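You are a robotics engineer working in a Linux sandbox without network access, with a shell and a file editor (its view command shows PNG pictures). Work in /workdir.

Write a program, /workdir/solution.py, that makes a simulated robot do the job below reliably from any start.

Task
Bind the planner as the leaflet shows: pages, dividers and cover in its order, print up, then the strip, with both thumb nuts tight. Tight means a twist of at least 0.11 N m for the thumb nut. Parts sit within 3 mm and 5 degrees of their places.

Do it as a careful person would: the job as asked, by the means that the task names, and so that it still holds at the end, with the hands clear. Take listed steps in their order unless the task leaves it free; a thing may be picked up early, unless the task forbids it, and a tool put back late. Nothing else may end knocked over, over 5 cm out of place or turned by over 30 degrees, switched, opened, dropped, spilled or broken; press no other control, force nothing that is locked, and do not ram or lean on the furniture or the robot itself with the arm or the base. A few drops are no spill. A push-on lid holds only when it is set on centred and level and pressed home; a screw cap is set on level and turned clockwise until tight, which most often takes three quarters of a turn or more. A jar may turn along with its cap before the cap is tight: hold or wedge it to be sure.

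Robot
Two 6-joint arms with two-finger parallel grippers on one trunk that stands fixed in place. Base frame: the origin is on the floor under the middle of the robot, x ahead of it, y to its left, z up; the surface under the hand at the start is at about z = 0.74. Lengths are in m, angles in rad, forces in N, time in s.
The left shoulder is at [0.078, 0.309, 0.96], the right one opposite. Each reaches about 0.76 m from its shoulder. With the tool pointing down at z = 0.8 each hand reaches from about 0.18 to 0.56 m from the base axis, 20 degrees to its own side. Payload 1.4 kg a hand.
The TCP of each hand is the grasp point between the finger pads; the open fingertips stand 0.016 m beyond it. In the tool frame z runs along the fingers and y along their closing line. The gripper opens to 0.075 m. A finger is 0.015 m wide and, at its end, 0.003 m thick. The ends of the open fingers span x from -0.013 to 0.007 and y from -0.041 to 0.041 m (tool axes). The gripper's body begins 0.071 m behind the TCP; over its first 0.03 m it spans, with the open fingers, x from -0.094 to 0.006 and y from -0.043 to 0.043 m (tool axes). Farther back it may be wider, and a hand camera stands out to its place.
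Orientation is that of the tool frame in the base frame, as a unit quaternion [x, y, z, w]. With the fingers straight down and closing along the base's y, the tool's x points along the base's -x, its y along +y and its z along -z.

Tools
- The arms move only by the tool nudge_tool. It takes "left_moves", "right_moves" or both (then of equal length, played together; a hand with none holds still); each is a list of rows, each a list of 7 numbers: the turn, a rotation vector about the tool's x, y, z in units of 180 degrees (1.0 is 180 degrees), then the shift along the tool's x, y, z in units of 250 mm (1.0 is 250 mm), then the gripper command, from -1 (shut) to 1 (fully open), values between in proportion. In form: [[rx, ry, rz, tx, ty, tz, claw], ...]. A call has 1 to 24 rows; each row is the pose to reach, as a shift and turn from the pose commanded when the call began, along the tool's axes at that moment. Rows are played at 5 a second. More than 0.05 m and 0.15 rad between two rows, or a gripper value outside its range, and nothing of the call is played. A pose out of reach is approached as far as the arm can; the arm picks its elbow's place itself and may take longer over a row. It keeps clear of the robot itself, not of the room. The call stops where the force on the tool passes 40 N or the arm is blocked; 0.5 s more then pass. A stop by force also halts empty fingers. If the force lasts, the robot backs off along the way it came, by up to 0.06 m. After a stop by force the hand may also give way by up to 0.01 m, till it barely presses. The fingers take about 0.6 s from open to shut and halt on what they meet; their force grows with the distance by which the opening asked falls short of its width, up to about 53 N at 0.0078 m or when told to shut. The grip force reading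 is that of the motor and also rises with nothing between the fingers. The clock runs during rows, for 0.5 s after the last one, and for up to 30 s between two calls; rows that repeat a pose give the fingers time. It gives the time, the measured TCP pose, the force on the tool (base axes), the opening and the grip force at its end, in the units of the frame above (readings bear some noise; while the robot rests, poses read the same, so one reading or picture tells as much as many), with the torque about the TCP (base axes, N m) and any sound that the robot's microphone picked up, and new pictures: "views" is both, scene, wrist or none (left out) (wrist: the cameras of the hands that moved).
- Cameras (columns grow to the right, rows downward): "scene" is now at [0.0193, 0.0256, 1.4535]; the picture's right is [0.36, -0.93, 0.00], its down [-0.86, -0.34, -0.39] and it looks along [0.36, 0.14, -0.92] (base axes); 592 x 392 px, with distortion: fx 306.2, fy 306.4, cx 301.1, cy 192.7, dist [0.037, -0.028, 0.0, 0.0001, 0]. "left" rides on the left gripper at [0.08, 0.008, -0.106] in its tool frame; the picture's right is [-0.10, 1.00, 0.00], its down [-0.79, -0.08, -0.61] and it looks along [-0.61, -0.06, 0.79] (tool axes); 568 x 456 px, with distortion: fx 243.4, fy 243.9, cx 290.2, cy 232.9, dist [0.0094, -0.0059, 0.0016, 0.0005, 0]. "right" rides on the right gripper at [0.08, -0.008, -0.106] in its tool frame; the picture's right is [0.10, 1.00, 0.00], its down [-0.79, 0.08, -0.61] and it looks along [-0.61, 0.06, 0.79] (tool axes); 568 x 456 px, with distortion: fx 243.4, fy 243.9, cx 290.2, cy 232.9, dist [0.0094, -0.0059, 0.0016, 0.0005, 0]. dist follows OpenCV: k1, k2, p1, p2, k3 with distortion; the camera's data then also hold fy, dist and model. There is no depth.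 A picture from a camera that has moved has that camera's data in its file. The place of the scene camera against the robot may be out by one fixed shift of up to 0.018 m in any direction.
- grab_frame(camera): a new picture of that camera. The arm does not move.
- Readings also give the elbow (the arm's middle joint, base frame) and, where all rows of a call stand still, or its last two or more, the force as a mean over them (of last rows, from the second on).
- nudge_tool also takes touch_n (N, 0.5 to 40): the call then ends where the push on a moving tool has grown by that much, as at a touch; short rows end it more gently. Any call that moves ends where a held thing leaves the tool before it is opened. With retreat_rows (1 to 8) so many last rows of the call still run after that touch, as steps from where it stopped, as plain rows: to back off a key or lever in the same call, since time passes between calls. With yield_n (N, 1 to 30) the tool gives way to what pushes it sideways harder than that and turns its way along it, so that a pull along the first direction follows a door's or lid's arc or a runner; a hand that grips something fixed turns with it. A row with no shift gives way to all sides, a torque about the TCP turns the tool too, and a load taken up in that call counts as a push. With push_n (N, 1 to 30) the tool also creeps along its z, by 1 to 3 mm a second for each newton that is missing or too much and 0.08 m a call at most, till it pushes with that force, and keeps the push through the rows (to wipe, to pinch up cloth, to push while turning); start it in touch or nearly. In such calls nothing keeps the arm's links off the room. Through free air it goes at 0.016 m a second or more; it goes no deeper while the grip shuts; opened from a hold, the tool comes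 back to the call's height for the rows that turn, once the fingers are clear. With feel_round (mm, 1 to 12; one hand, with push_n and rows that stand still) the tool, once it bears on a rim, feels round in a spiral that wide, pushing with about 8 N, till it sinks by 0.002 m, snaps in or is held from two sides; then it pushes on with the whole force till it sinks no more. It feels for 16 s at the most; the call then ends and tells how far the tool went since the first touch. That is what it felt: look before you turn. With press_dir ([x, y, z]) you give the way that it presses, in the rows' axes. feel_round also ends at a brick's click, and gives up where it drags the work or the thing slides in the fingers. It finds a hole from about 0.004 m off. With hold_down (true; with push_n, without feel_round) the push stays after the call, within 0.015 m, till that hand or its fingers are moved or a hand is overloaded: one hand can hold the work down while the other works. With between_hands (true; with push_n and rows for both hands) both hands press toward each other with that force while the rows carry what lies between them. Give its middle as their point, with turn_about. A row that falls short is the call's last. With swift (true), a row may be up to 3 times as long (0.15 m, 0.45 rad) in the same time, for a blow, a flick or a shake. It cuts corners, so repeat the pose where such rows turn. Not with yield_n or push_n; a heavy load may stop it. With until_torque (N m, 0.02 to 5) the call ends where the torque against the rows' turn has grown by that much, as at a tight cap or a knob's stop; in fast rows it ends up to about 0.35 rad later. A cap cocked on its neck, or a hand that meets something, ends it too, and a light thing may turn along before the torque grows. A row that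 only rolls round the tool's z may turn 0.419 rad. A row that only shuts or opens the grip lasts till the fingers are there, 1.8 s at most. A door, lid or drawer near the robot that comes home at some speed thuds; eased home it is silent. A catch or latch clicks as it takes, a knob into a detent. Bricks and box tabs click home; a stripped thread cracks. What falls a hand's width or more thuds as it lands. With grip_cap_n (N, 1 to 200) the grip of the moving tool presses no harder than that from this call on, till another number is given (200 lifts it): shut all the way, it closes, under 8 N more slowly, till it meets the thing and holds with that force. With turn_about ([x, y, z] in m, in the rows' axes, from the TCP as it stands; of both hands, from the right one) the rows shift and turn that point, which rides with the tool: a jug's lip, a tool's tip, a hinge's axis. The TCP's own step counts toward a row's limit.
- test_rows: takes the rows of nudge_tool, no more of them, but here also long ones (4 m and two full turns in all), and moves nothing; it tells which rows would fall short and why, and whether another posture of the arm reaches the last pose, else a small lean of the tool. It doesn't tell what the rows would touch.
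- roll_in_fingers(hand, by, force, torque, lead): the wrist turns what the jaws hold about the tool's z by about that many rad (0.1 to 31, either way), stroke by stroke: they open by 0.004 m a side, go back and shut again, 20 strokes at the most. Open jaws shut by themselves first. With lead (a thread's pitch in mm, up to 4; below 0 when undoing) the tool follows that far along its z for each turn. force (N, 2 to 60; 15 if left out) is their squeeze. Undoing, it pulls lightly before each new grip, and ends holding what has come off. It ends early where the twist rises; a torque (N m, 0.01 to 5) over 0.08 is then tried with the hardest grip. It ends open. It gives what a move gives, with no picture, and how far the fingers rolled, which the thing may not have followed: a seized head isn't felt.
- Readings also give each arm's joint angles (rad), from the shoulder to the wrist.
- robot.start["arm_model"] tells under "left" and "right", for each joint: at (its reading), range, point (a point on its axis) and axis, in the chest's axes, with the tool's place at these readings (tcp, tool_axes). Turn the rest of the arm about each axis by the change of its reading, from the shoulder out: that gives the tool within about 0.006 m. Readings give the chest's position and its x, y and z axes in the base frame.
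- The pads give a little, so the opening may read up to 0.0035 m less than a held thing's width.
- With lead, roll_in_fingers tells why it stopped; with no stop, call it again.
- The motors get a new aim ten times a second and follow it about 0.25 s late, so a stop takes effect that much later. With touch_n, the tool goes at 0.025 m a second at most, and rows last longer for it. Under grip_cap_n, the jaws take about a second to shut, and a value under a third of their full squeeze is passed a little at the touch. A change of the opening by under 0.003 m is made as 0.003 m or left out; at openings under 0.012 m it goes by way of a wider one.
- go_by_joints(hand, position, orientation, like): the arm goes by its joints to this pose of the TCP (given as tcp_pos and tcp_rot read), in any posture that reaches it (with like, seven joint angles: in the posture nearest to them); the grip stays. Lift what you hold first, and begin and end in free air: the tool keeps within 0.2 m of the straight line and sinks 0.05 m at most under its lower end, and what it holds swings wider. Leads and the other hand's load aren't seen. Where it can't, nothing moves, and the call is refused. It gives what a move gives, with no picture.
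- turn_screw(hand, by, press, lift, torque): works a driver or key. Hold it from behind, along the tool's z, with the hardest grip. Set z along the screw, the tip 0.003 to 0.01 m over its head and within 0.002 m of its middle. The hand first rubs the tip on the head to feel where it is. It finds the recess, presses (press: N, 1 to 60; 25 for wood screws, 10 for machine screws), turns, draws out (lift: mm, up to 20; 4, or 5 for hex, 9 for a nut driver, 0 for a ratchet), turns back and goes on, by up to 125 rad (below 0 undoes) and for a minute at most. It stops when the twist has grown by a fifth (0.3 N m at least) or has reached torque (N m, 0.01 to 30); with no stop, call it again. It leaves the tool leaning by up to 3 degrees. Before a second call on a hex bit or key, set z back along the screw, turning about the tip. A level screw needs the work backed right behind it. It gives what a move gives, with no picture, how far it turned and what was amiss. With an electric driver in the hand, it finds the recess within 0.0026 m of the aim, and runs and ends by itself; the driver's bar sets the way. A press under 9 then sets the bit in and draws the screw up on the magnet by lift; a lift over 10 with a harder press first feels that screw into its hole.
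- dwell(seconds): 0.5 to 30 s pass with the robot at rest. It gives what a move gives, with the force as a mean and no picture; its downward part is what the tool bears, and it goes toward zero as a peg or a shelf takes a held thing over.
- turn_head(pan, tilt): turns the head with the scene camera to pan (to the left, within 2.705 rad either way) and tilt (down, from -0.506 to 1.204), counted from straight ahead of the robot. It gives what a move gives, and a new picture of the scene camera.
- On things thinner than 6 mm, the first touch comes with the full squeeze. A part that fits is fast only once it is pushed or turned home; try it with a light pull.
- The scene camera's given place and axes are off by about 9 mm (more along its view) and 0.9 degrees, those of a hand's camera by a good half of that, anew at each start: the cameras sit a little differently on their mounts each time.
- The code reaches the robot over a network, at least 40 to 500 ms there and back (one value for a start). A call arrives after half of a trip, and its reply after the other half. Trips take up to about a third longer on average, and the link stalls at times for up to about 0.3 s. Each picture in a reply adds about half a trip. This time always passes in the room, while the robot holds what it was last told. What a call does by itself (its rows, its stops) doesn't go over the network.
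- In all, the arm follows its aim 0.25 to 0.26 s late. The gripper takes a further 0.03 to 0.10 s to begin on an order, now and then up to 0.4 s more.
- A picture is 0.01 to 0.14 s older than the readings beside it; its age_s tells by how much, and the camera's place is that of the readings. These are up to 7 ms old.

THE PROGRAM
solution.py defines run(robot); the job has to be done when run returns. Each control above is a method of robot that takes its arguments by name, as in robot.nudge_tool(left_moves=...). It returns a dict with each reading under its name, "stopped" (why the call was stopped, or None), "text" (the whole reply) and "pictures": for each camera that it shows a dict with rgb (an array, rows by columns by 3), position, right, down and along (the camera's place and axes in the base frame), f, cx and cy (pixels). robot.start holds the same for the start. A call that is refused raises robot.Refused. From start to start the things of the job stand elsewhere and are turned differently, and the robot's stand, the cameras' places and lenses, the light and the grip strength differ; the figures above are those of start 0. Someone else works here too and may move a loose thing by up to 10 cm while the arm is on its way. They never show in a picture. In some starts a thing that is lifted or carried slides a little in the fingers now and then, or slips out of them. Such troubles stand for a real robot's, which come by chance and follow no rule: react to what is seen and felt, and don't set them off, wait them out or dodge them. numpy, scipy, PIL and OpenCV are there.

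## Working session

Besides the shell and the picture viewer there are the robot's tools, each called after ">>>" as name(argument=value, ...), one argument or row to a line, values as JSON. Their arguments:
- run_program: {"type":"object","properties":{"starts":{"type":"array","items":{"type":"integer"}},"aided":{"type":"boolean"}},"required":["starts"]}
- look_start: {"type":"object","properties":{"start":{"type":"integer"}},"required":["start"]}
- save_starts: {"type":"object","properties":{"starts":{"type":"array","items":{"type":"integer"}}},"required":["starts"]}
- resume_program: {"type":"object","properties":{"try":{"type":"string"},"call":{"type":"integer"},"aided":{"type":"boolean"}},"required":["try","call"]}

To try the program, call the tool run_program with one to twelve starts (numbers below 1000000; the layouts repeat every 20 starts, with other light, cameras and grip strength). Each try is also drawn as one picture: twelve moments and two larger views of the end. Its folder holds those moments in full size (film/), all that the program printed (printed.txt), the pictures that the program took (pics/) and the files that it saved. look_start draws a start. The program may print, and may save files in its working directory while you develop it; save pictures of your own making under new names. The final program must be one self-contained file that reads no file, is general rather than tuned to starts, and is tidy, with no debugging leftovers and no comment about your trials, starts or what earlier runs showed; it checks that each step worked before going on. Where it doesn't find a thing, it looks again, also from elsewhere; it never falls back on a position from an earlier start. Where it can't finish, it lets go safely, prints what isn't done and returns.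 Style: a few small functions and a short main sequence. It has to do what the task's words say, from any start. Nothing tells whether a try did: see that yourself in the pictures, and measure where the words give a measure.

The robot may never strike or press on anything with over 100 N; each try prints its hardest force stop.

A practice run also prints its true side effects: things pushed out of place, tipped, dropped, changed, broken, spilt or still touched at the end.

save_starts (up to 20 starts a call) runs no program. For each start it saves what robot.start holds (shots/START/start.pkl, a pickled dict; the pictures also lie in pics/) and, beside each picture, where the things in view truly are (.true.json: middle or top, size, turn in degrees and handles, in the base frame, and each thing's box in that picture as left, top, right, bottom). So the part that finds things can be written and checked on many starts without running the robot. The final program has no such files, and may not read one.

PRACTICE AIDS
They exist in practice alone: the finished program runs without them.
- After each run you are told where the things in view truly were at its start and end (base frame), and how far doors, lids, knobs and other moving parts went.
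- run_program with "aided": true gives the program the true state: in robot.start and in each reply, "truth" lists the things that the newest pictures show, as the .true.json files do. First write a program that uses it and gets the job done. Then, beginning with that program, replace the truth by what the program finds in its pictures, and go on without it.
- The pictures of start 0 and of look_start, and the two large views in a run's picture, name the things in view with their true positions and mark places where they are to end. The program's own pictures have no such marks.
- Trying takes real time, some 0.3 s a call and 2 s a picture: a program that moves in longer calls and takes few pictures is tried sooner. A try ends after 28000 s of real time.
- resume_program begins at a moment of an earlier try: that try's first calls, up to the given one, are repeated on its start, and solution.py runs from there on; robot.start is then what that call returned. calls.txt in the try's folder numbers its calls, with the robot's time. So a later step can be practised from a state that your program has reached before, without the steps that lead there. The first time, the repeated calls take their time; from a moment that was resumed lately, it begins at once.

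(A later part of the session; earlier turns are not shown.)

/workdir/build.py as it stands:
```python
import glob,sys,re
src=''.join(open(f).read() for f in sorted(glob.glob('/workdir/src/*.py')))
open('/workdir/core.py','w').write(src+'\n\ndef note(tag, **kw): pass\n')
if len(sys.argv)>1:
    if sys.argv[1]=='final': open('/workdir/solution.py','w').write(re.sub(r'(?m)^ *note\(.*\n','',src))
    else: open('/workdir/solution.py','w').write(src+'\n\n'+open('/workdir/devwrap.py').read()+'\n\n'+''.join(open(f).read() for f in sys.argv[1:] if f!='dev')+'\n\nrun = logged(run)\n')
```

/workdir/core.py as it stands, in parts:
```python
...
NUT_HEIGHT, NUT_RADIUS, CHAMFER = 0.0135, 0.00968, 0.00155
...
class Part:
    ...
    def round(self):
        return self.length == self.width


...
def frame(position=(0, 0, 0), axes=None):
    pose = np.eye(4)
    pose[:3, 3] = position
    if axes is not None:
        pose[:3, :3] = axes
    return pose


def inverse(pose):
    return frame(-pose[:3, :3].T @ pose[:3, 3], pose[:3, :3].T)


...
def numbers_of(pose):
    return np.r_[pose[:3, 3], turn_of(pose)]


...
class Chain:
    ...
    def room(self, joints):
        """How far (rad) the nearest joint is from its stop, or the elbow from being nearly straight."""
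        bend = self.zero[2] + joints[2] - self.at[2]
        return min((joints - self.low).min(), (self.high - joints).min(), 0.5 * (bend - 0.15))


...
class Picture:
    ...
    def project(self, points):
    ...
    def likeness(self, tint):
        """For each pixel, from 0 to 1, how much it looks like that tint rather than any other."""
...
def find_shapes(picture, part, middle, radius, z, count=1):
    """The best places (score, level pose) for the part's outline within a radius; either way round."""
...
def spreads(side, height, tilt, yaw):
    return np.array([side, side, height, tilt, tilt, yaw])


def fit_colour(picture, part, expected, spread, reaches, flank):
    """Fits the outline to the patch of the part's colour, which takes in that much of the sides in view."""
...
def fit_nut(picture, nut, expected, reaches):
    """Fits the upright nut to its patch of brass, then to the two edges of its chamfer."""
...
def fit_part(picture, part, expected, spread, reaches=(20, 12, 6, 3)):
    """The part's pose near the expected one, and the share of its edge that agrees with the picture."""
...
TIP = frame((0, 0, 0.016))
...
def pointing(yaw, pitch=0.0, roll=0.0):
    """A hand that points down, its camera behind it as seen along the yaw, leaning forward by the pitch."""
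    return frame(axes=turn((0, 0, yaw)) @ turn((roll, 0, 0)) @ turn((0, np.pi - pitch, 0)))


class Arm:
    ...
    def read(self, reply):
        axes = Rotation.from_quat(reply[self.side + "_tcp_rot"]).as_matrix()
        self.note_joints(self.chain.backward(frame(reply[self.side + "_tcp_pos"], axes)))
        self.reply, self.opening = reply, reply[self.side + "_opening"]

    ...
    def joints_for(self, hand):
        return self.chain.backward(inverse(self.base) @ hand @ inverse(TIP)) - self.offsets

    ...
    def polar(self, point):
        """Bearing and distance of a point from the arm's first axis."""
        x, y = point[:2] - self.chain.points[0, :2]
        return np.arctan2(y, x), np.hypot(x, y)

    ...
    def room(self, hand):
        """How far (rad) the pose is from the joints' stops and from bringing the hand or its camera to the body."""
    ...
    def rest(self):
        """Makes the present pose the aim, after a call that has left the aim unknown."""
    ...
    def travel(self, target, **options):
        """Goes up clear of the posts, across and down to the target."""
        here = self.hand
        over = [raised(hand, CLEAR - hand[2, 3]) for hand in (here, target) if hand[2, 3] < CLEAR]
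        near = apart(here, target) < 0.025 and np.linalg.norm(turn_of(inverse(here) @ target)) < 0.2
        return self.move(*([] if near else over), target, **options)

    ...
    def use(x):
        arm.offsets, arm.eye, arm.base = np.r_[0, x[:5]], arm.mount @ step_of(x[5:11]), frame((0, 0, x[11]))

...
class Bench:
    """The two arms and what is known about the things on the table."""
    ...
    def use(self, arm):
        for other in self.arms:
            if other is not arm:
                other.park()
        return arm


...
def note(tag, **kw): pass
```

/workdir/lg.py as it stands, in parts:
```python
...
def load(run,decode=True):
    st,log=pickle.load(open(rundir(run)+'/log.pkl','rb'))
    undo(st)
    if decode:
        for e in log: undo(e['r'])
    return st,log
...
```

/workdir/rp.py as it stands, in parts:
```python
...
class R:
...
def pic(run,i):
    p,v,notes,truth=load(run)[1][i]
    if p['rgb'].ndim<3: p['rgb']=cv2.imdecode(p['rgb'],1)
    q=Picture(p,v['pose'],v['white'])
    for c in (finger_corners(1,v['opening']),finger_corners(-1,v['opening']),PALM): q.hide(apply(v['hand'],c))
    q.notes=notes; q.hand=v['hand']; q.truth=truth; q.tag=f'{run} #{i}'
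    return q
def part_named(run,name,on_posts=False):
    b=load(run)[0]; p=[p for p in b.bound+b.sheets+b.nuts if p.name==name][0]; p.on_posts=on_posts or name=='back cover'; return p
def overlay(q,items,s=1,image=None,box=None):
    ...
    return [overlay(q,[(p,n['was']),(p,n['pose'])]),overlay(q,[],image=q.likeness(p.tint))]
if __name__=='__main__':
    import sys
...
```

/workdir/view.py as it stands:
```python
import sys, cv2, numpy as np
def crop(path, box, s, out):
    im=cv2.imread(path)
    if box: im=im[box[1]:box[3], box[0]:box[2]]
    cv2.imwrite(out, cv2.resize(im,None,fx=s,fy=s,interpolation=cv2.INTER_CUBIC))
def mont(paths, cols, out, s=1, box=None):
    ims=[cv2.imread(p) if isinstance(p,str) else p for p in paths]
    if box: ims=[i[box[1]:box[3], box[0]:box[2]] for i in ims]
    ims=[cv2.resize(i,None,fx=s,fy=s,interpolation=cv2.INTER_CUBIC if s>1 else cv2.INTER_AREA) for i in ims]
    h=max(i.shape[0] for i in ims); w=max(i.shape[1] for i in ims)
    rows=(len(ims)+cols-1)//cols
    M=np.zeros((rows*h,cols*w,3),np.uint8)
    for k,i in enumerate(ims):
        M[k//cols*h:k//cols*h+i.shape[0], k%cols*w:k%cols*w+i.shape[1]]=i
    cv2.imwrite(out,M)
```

View /workdir/v/b.png

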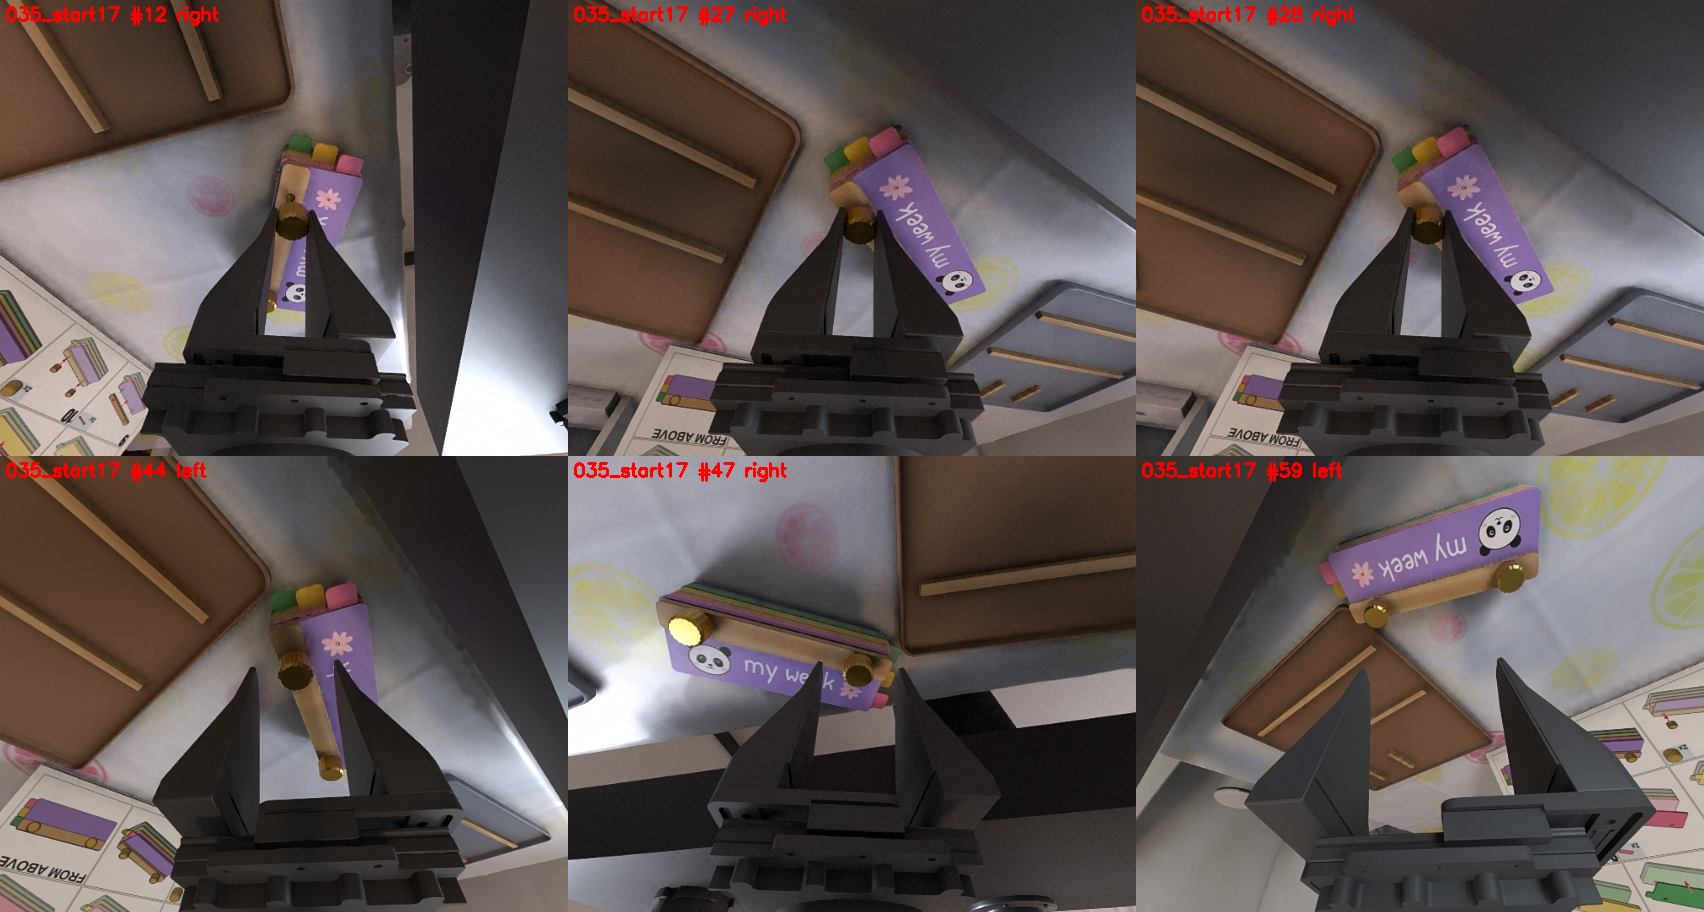

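```bash
cd /workdir; grep -l test_rows e*.py; cat e6b.py; sed -n 1,40p runs/01[45]*/printed.txt | cut -c1-220 | head -50
```

```text
e5.py
CALLS = [('nudge_tool', {'right_moves': [[0.0003691462291586126, -0.003777603717647326, -0.00011497221260418457, -0.007710368312469518, 0.0015524684078755957, -0.014746527269313692, -1.0], [-0.0003307715857419154, -0.0008413441447069948, -0.00023000544297256952, 0.004616836070320263, -0.0005962648535398074, 0.008757869105279426, -1.0], [-0.0004014531317914548, -0.0005577693195094184, 0.00747216022501887, 0.009950257020459707, 0.003527192479953367, 0.032143894338406476, -1.0], [-0.00046230493664935576, -0.00027814871278052805, 0.007622377872201744, 0.015340318229535965, 0.003478239287753926, 0.05553495765568961, -1.0], [-0.0005232961116574772, 1.4186851389749685e-06, 0.007772629306947694, 0.020736815682373955, 0.003429063800064913, 0.0789264107446046, -1.0], [-0.0005477316059147917, 0.00011323073681507724, 0.007832739322431814, 0.022897184278630522, 0.003409331521160519, 0.08828305438445128, -1.0], [-0.0005599577154707899, 0.0001691335669016244, 0.00786279635066683, 0.02397774353641724, 0.003399452110129153, 0.09296138295873213, -1.0], [-0.0005672960571935959, 0.0002026742421274115, 0.007880831213776243, 0.024626198502796903, 0.0033935202220691796, 0.09576838131632082, -1.0], [-0.000572189400007235, 0.00022503426605748045, 0.007892854724995955, 0.025058551439068433, 0.003389563864112377, 0.09763971384104497, -1.0], [-0.0005721894000072435, 0.00022503426605747609, 0.00789285472499595, 0.025058551439068433, 0.003389563864112377, 0.09763971384104497, -1.0], [-0.0005721894000072435, 0.00022503426605747609, 0.00789285472499595, 0.025058551439068433, 0.003389563864112377, 0.09763971384104497, -1.0], [-0.0005721894000072435, 0.00022503426605747609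, 0.00789285472499595, 0.025058551439068433, 0.003389563864112377, 0.09763971384104497, -1.0], [-0.0005721894000072435, 0.00022503426605747609, 0.00789285472499595, 0.025058551439068433, 0.003389563864112377, 0.09763971384104497, -1.0]]}), ('nudge_tool', {'right_moves': [[0.0, 0.0, 0.0, 0.0, 0.0, 0.0, 0.8160000000000003], [0.0, 0.0, 0.0, 0.0, 0.0, 0.0, 0.8160000000000003], [0.0, 0.0, 0.0, 0.0, 0.0, 0.0, 0.8160000000000003]]}), ('nudge_tool', {'right_moves': [[-0.0006377767148968295, -0.018883981342336664, -0.0011641697182956938, -0.06991584372530601, 0.0005626557758872108, -0.10925562223587848, 0.8160000000000003], [-0.0012635100450291545, -0.020583175745029582, -0.0001237481029353069, -0.08390869373809684, 0.0016842287427939473, -0.16952848347893967, 0.8160000000000003], [-0.0012635100450291365, -0.020583175745029696, -0.0001237481029353374, -0.09098543770168566, 0.0034406028867773886, -0.2172487864437307, 0.8160000000000003], [-0.0012635100450291373, -0.020583175745029693, -0.0001237481029353422, -0.09797708854039588, 0.0051963701170498755, -0.26494844434881726, 0.8160000000000003], [-0.0012635100450291365, -0.020583175745029637, -0.00012374810293534882, -0.1048763766674663, 0.006951311491461332, -0.3126211874378009, 0.8160000000000003], [-0.0012635100450291497, -0.02058317574502948, -0.00012374810293534712, -0.10760808380395837, 0.0076530033652103535, -0.3316811995712383, 0.8160000000000003], [-0.0012635100450291282, -0.020583175745029637, -0.00012374810293534294, -0.10896755238642841, 0.008003780004425698, -0.34120901585090113, 0.8160000000000003], [-0.0012635100450291575, -0.020583175745029558, -0.0001237481029353483, -0.10978112584510757, 0.008214222537138993, -0.34692496724571686, 0.8160000000000003], [-0.0012635100450291558, -0.020583175745029558, -0.00012374810293533362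, -0.11032261382755104, 0.008354507482138729, -0.3507352848009875, 0.8160000000000003], [-0.0012635100450291328, -0.020583175745029585, -0.00012374810293530337, -0.11032261382755104, 0.008354507482138729, -0.3507352848009875, 0.8160000000000003], [-0.0012635100450291328, -0.020583175745029585, -0.00012374810293530337, -0.11032261382755104, 0.008354507482138729, -0.3507352848009875, 0.8160000000000003], [-0.0012635100450291328, -0.020583175745029585, -0.00012374810293530337, -0.11032261382755104, 0.008354507482138729, -0.3507352848009875, 0.8160000000000003], [-0.0012635100450291328, -0.020583175745029585, -0.00012374810293530337, -0.11032261382755104, 0.008354507482138729, -0.3507352848009875, 0.8160000000000003]]})]
left yellow page block [0.82, 0.91, 0.48] white [212.6875 210.6416 212.5938]
cal 6 [  0.      -3.7029   0.2862 -52.8294  17.3764  14.2918] [-10.8983  -8.2603  -1.1124]
every row is in reach
left hand would fall short: row 1 (row 1: the arm would meet the robot's body; short by 0.037 m and 0.017 rad; no clear posture reaches the last pose from here; it does with the tool turned by [0.0, 0
0.75 0.26 ['0.124:ok', '0.114:X', '0.104:X', '0.094:X', '0.084:X', '0.074:X', '0.065:X', '0.055:X', '0.045:X']
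every row is in reach
left hand would fall short: row 1 (row 1: the arm would meet the robot's body; short by 0.064 m and 0.035 rad; no clear posture reaches the last pose from here; it does with the tool turned by [-0.506
0.8 0.26 ['0.124:ok', '0.114:ok', '0.104:ok', '0.094:ok', '0.084:ok', '0.074:ok', '0.065:X', '0.055:X', '0.045:X']
every row is in reach
every row is in reach
0.75 0 ['0.153:ok', '0.143:ok', '0.133:ok', '0.123:ok', '0.113:ok', '0.103:ok', '0.093:ok', '0.083:ok', '0.073:ok']
right green divider [0.91, 0.45, 0.26] white [215.     202.1064 190.3037]
cal 8 [  0.       6.0187   3.3364  18.0628 -37.2257  11.2655] [ 9.0763 -2.3625 -1.1078]
calls 86 cpu 38
left pink page block [0.62, 0.53, 0.69] cal 10 [  0.      -2.7696  18.6966 -57.1451  -1.8892  41.7828] [-6.9672 -4.3127  2.0595]
right yellow divider [0.61, 0.8, 0.86] cal 9 [ 0.      8.6059  4.6666 35.7536 46.6246  6.0162] [ 0.929  13.7567 -0.413 ]
calls 73 cpu 49
left green page block [0.88, 0.8, 0.83] cal 10 [  0.       8.673   -5.0816 -73.3537 -30.9561  15.5412] [-17.6473  -9.69     1.5838]
right pink divider [0.85, 0.91, 0.51] cal 8 [  0.      16.0897   6.9948 -31.6482 -21.7597 -10.0725] [ 0.8603 -4.9867  2.491 ]
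calls 74 cpu 48
left pink page block [0.9, 0.74, 0.97] cal 10 [  0.       9.4989  -6.8937 -82.377   22.4691 -67.3314] [-14.9558 -17.0456   1.554 ]
right pink divider [0.93, 0.92, 0.82] cal 10 [  0.      -2.1087   6.3249  41.852   27.7114 -31.6975] [ 7.3992 11.5102 -2.4804]
calls 73 cpu 46
left yellow page block [0.85, 0.9, 0.9] cal 9 [  0.     -12.7249  25.5557 -14.2771  14.9316  -6.0288] [ 2.8813 -3.1053 -0.2912]
right green divider [0.95, 0.9, 0.91] cal 10 [  0.      -4.3846  19.9592  16.4802 -13.7371  30.2928] [10.6135 -2.0987  0.6032]
calls 73 cpu 45
left green page block [0.97, 0.91, 0.88] cal 10 [  0.      -1.3528   9.4988 -22.8896  15.0711  32.1997] [-1.8998 -2.5198  0.1277]
right green divider [0.97, 0.96, 0.74] cal 10 [  0.      -4.825   23.7742 -24.5127 -16.6832  -9.4272] [ 2.3686 -1.8833  2.0969]
calls 73 cpu 48
left green page block [0.98, 0.98, 0.9] cal 10 [  0.     -10.8039  23.2585  84.5227 -26.1003  31.4433] [24.6116 13.8092 -4.3509]
right yellow divider [0.81, 0.91, 0.9] cal 9 [  0.      -1.1017  21.4312 -20.7407  20.5105  47.6864] [-0.0521  2.5819  1.695 ]
calls 73 cpu 49
```

```bash
cd /workdir; cat > e14.py <<'E'
def run(robot):
    bench = Bench(robot)
    arm = bench.use(bench.arms[0])
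    arm.travel(frame((0.33, 0.25, 0.92)) @ pointing(0))
    arm.rest()
    for pitch in (0.0, 0.3):
      for z in (0.745, 0.785):
        for x in (0.2, 0.22, 0.24, 0.26, 0.28, 0.30, 0.33):
            for y in np.arange(-0.1, 0.56, 0.05):
                bearing = arm.polar(np.array((x, y)))[0]
                hands = [frame((x, y, z)) @ pointing(bearing + roll, pitch) for roll in np.linspace(-1.65, 1.65, 12)]
                rows = []
                for hand in hands:
                    for p in (frame((0.04, 0, 0.09)) @ hand, hand):
                        s = numbers_of(inverse(arm.aim) @ p @ inverse(TIP))
                        rows.append([*map(float, s[3:] / np.pi), *map(float, s[:3] / 0.25), 0.3])
                try:
                    r = robot.test_rows(left_moves=rows)
                    note('test', hands=hands, text=r['text'])
                except robot.Refused as e:
                    print(e); return
    print(r['text'][:600])
E
python3 build.py e14.py
```

```text
(no output)
```

>>> run_program(
  starts=[0],
  aided=true,
)

```text
start 0: the program ran to its end; ended at 56 s after 397 calls; force stops 0; side effects: none; picture: runs/036_start0/film.png
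truly, at the start (base frame, m): planner back cover middle [0.412, 0.116, 0.764], turned 141.0 degrees; green page block middle [0.288, 0.427, 0.756], turned 11.0 degrees; green divider middle [0.276, -0.219, 0.753], turned -1.0 degrees; yellow page block middle [0.304, 0.341, 0.756], turned 11.0 degrees; yellow divider middle [0.279, -0.043, 0.753], turned -1.0 degrees; pink page block middle [0.272, 0.514, 0.756], turned 11.0 degrees; pink divider middle [0.277, -0.131, 0.753], turned -1.0 degrees; planner front cover middle [0.435, 0.455, 0.753], turned -79.0 degrees; binding strip middle [0.424, -0.183, 0.754], turned -91.0 degrees; thumb nut middle [0.454, -0.062, 0.751], turned 86.0 degrees; thumb nut middle [0.308, 0.03, 0.747], turned -9.0 degrees; brown divider tray middle [0.33, -0.132, 0.746], turned -91.0 degrees; grey page tray middle [0.342, 0.438, 0.746], turned -79.0 degrees
truly, at the end (base frame, m): planner back cover middle [0.412, 0.116, 0.764], turned 141.0 degrees; green page block middle [0.288, 0.427, 0.756], turned 11.0 degrees; green divider middle [0.276, -0.219, 0.753], turned -1.0 degrees; yellow page block middle [0.304, 0.341, 0.756], turned 11.0 degrees; yellow divider middle [0.279, -0.043, 0.753], turned -1.0 degrees; pink page block middle [0.272, 0.514, 0.756], turned 11.0 degrees; pink divider middle [0.277, -0.131, 0.753], turned -1.0 degrees; planner front cover middle [0.435, 0.455, 0.753], turned -79.0 degrees; binding strip middle [0.424, -0.183, 0.754], turned -91.0 degrees; thumb nut middle [0.454, -0.062, 0.751], turned 86.0 degrees; thumb nut middle [0.308, 0.03, 0.747], turned -9.0 degrees; grey page tray middle [0.342, 0.438, 0.746], turned -79.0 degrees; planner leaflet middle [0.691, 0.143, 0.873], turned -90.0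 degrees; brown divider tray middle [0.33, -0.132, 0.746], turned -91.0 degrees
every row is in reach
calls 397 cpu 5
```

```bash
cd /workdir; python3 build.py; cat > t34.py <<'E'
import lg,re,collections
from core import *
st,log=lg.load('036_start0',False)
T=[e['kw'] for e in log if e.get('tag')=='test']
for k in (3,10,20,35,50): print(T[k]['hands'][0][:3,3].round(3),T[k]['text'][:500],'\n')
E
python3 t34.py
```

```text
[0.2   0.05  0.745] left hand would fall short: row 2, 3, 4, 5, 6, 7, 8, 9, 10, 11, 12, 14, 16, 24 (row 2: the arm would meet the robot's body; short by 0.073 m and 0.0 rad; no clear posture reaches the last pose from here; it does with the tool turned by [-0.14, 0.209, 0.0] rad about the base axes) 

[0.2   0.4   0.745] left hand would fall short: row 2, 4, 14, 16, 17, 18, 19, 20, 21, 22, 23, 24 (row 2: the arm would meet the robot's body; short by 0.05 m and 0.0 rad; no clear posture reaches the last pose from here) 

[0.22  0.2   0.745] left hand would fall short: row 2, 3, 4, 5, 6, 8, 24 (row 2: the arm would meet the robot's body; short by 0.06 m and 0.0 rad; no clear posture reaches the last pose from here; it does with the tool turned by [-0.227, 0.122, 0.0] rad about the base axes) 

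[0.24  0.25  0.745] left hand would fall short: row 2 (row 2: the arm would meet the robot's body; short by 0.037 m and 0.0 rad; another posture of the arm reaches the last pose) 

[0.26  0.3   0.745] every row is in reach 
```

```bash
cd /workdir; cat > t34.py <<'E'
import lg,re,collections,pickle
from rp import *
st,log=lg.load('036_start0',False)
rb=R(); rb.start=st; arm=Bench(rb).arms[0]
T=[e['kw'] for e in log if e.get('tag')=='test']
D=[]
for t in T:
    m=re.search(r'short: row ([\d, ]+)',t['text']); bad=set(map(int,m.group(1).replace(',',' ').split())) if m else set()
    for k,h in enumerate(t['hands']): D.append((h,2*k+2 in bad,2*k+1 in bad,arm.room(h),arm.chain.room(arm.joints_for(h))))
pickle.dump(D,open('body.pkl','wb'))
if __name__=='__main__':
  for blk in (0,1):
    print('z',D[blk*98*12][0][2,3])
    for iy in range(14):
        row=''
        for ix in range(7):
            d=D[(blk*98+ix*14+iy)*12:][:12]
            row+=''.join('j' if j<0 else ('X' if room>0 else 'x') if b else ('.' if room>0 else 'o') for h,b,u,room,j in d)+' '
        print('%.2f'%d[0][0][1,3],row)
E
python3 t34.py
```

```text
z 0.745
-0.10 xxxxxxxxoooo xxxxxxoooooo XXXX...ooooo XXX.....oooo ............ ............ ....XXXX.... 
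-0.05 xxxxxxxxoooo xxxxxxoooooo xxxxoooooooo XXX....ooooo ............ ............ ............ 
0.00 xxxxxxxxoooo xxxxxxoooooo xxxxoooooooo XX.....ooooo ............ ............ ............ 
0.05 xxxxxxxxooox xxxxxxoooooo xxxooooooooo XX.....ooooo ............ ............ ............ 
0.10 xxxxxxxoooox xxxxxxoooooo XXX...oooooo XX.....oooo. ............ ............ ............ 
0.15 xxxxxxxoooox XXXXxooooooo XXX..ooooooo X.....ooooo. ............ ............ ............ 
0.20 xxxxxxooooxx XXXXooooooox XX...oooooo. X....ooooo.. ............ ............ ............ 
0.25 xxxxxoxxoxxx xxxxooooooox X...ooooooo. .....oooo... ............ ............ ............ 
0.30 xxxxoxxoxxxx xxxoooooooxx oooooooooooo ....ooooo... ............ ............ ............ 
0.35 xxxooxoxxxxx xxoooooooxxx ..ooooooo..X ...ooooo.... ............ ............ ............ 
0.40 xxooooxxxxxx XoooooooxXXX .ooooooo...X ..ooooo..... ............ ............ ............ 
0.45 XX.ooooooXXX ...ooooo.XXX ...oooo..... ....ooo..... ............ ............ ............ 
0.50 .....ooo.... .....ooo.... .....oo..... .....o...... ............ ............ ............ 
0.55 ............ ............ ............ ............ ............ ............ ............ 
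z 0.785
-0.10 xxxxxxxxoooo xxxxxxoooooo XXXX........ XXX......... ............ ............ ...XXXXXX... 
-0.05 xxxxxxxxoooo xxxxxxoooooo xxxxoooooooo XXX......... ............ ............ ............ 
0.00 xxxxxxxxoooo xxxxxxoooooo xxxxoooooooo XX.......... ............ ............ ............ 
0.05 xxxxxxxxooox xxxxxxoooooo xxxooooooooo XX.......... ............ ............ ............ 
0.10 xxxxxxxoooox xxxxxxoooooo XXX......... XX.......... ............ ............ ............ 
0.15 xxxxxxX.ooox XXXXX....... XXX......... X........... ............ ............ ............ 
0.20 xxxxxxooooxx XXXX.......X XX.......... X........... ............ ............ ............ 
0.25 xxxxxxxxoxxx xxxxooooooox X........... ............ ............ ............ ............ 
0.30 xxxxoxxxxxxx xxxoooooooxx oooooooooooo ............ ............ ............ ............ 
0.35 xxxooxxxxxxx xxoooooooxxx ...........X ............ ............ ............ ............ 
0.40 xxooooxxxxxx X.......XXXX ...........X ............ ............ ............ ............ 
0.45 XX.......XXX .........XXX ............ ............ ............ ............ ............ 
0.50 ............ ............ ............ ............ ............ ............ ............ 
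0.55 ............ ............ ............ ............ ............ ............ ............ 
```

```bash
cd /workdir; cat > t35.py <<'E'
import pickle,numpy as np
from scipy.optimize import minimize
np.set_printoptions(precision=3,suppress=True,linewidth=170)
D=[d for d in pickle.load(open('body.pkl','rb')) if d[4]>0.01 and not(d[0][1,3]<-.07 and d[0][0,3]>.31)]
H=np.array([d[0] for d in D]); B=np.array([d[1] for d in D]); old=np.array([d[3] for d in D])
print(len(D),B.sum(),'old: false ok',(B&(old>0)).sum(),'false no',(~B&(old<=0)).sum())
def at(p): return H[:,:3,:3]@np.array(p)+H[:,:3,3]
def model(v):
    cam=at((.08,.008,-.122)); out=[np.maximum.reduce([cam[:,0]-v[0],cam[:,2]-v[1],cam[:,1]-v[2]])]
    for s in (1,-1):
        b=at((v[3],s*v[4],v[5])); out.append(np.maximum.reduce([b[:,0]-v[6],b[:,1]-v[7]]))
    out.append(np.hypot(H[:,0,3]-.06,H[:,1,3]-.3)-v[8])
    return np.min(out,0)
def loss(v,t): return np.logaddexp(0,np.where(B,1,-1)*model(v)/t).sum()*t
v=np.array([.19,.865,.45,-.09,.04,-.09,.15,.45,.16])
for t in (.005,.002,.001):
    v=minimize(loss,v,(t,),method='Powell',options=dict(xtol=1e-4,ftol=1e-5)).x
m=model(v); print(v,'false ok',(B&(m>0)).sum(),'false no',(~B&(m<=0)).sum(),'worst ok',np.sort(m[B])[::-1][:25]*1e3)
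for h,mm in sorted(zip(H[B&(m>.006)].tolist(),m[B&(m>.006)]),key=lambda a:-a[1])[:14]:
    h=np.array(h); print(h[:3,3],'yaw %.2f pitch %.1f'%(np.arctan2(-h[1,0],-h[0,0]),np.arccos(-h[2,2])),'%.0f'%(mm*1e3))
E
python3 t35.py
```

```text
4656 1166 old: false ok 184 false no 541
[ 0.188  0.862  0.451 -0.037  0.018 -0.081  0.22   0.47   0.148] false ok 75 false no 74 worst ok [16.292 11.221 11.221  9.421  9.421  8.651  7.91   7.854  7.854  7.798  7.798  5.604  5.604  5.336  5.336  4.864  4.864  4.408  4.408  3.263  2.718  2.718  2.616  2.616
  2.596]
[0.24  0.3   0.785] yaw 0.15 pitch 0.3 16
[0.22  0.45  0.745] yaw 1.80 pitch 0.0 11
[0.22  0.45  0.785] yaw 1.80 pitch 0.0 11
[0.2   0.45  0.745] yaw 1.87 pitch 0.0 9
[0.2   0.45  0.785] yaw 1.87 pitch 0.0 9
[0.22  0.2   0.785] yaw -0.11 pitch 0.3 9
[0.22  0.25  0.785] yaw 0.15 pitch 0.3 8
[0.22  0.3   0.785] yaw -0.15 pitch 0.3 8
[0.22  0.3   0.785] yaw 0.15 pitch 0.3 8
[0.22  0.25  0.785] yaw -0.15 pitch 0.3 8
[0.22  0.35  0.785] yaw 0.15 pitch 0.3 8
```

```bash
cd /workdir; python3 - <<'E'
s=open('t35.py').read()
a=s.index('def model'); b=s.index('def loss')
s=s[:a]+'''def model(v):
    cam=at((.08,.008,-.122)); out=[np.maximum.reduce([cam[:,0]-v[0],cam[:,2]-v[1],cam[:,1]-v[2]])]
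    b=at((v[3],0,v[4])); out.append(np.maximum.reduce([b[:,0]-v[5],b[:,1]-v[6]]))
    out.append(np.hypot(cam[:,0]-.06,cam[:,1]-.3)-v[7])
    return np.min(out,0)
'''+s[b:]
s=s.replace("[.19,.865,.45,-.09,.04,-.09,.15,.45,.16]","[.19,.865,.45,-.045,-.09,.21,.46,.08]")
s+='''
for v in ([.195,.868,.455,-.045,-.08,.215,.47,.09],[.195,.868,.455,-.05,-.08,.21,.47,.09],[.195,.868,.455,-.06,-.08,.205,.47,.09]):
    m=model(np.array(v)); print(v,'false ok',(B&(m>0)).sum(),'false no',(~B&(m<=0)).sum(),'worst ok',np.sort(m[B])[::-1][:8]*1e3)
'''
open('t35.py','w').write(s)
E
python3 t35.py
```

```text
4656 1166 old: false ok 184 false no 541
[ 0.188  0.852  0.451 -0.039 -0.073  0.233  0.483  0.074] false ok 62 false no 64 worst ok [6.98  6.98  6.575 6.575 6.475 6.475 6.439 6.439 6.341 6.341 6.242 6.242 5.85  5.85  5.511 5.511 5.134 5.134 4.916 4.916 4.916 4.916 4.824 4.824 4.001]
[ 0.26  -0.05   0.745] yaw -2.10 pitch 0.0 7
[ 0.26  -0.05   0.785] yaw -2.10 pitch 0.0 7
[0.26  0.2   0.745] yaw -2.11 pitch 0.0 7
[0.26  0.2   0.785] yaw -2.11 pitch 0.0 7
[0.22  0.1   0.745] yaw -1.05 pitch 0.0 6
[0.22  0.1   0.785] yaw -1.05 pitch 0.0 6
[0.22  0.35  0.745] yaw -1.05 pitch 0.0 6
[0.22  0.35  0.785] yaw -1.05 pitch 0.0 6
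[0.22  0.3   0.745] yaw -1.05 pitch 0.0 6
[0.22  0.3   0.785] yaw -1.05 pitch 0.0 6
[0.22  0.25  0.745] yaw -1.05 pitch 0.0 6
[0.22  0.25  0.785] yaw -1.05 pitch 0.0 6
[0.195, 0.868, 0.455, -0.045, -0.08, 0.215, 0.47, 0.09] false ok 313 false no 299 worst ok [27.544 27.503 27.391 27.278 25.756 25.756 23.823 23.823]
[0.195, 0.868, 0.455, -0.05, -0.08, 0.21, 0.47, 0.09] false ok 374 false no 296 worst ok [35.049 35.004 34.879 34.753 33.137 33.137 33.062 33.062]
[0.195, 0.868, 0.455, -0.06, -0.08, 0.205, 0.47, 0.09] false ok 400 false no 296 worst ok [42.856 42.856 42.354 42.354 39.    39.    39.    39.   ]
```

```bash
cd /workdir; cat > t36.py <<'E'
from rp import *
run='035_start17'
nut=part_named(run,'thumb nut'); q=pic(run,12); ims=[]
g=[n['kw']['pose'] for n in pic(run,11).notes if n['tag']=='sight'][0]
held=inverse(pic(run,11).hand)@g; print(held[:3,3]*1e3); held[1,3]=0
exp=q.hand@held
rough=fit_colour(q,nut,exp,spreads(0.01,0.0002,0.001,0.001),(16,10,6,3),nut.thick-CHAMFER)
pose,share=fit_nut(q,nut,exp,(16,10,6,3)); print(share,(inverse(q.hand)@rough)[:3,3]*1e3,(inverse(q.hand)@pose)[:3,3]*1e3)
u=q.project(exp[:3,3]); bx=(u[0]-45,u[1]-45,u[0]+45,u[1]+45)
ims+=[overlay(q,[(nut,exp),(nut,rough),(nut,pose)],6,box=bx),overlay(q,[],6,image=q.likeness('brass')*q.free,box=bx)]
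strip=part_named(run,'strip',True)
for i in (59,75,84,93):
    q=pic(run,i); h=[n['kw']['hint'] for n in q.notes if n['tag']=='inspect'][0]
    for score,p in find_shapes(q,strip,h[:2,3],.12,.78,2)[:1]:
        pose,share=fit_part(q,strip,p,spreads(0.01,0.008,0.03,0.05),reaches=(10,5,3)); print(i,'%.2f %.2f'%(score,share),pose[:3,3])
        if i in(59,84):
            u=q.project(p[:3,3]); bx=(u[0]-135,max(0,u[1]-135),u[0]+135,max(0,u[1]-135)+270)
            ims+=[overlay(q,[(strip,p),(strip,pose)],2,box=bx),overlay(q,[],2,image=q.likeness('wood'),box=bx)]
mont([cv2.resize(i,(540,540)) for i in ims],3,'v/b.png',1)
E
rm -f v/b.png; python3 t36.py
```

```text
[  1.183   0.459 -15.5  ]
0.4314606741573034 [  1.963  -3.563 -15.477] [  0.816  -1.402 -15.49 ]
59 0.61 0.64 [0.265 0.151 0.778]
75 0.61 0.65 [0.265 0.152 0.778]
84 0.61 0.66 [0.265 0.151 0.779]
93 0.58 0.67 [0.265 0.152 0.778]
```

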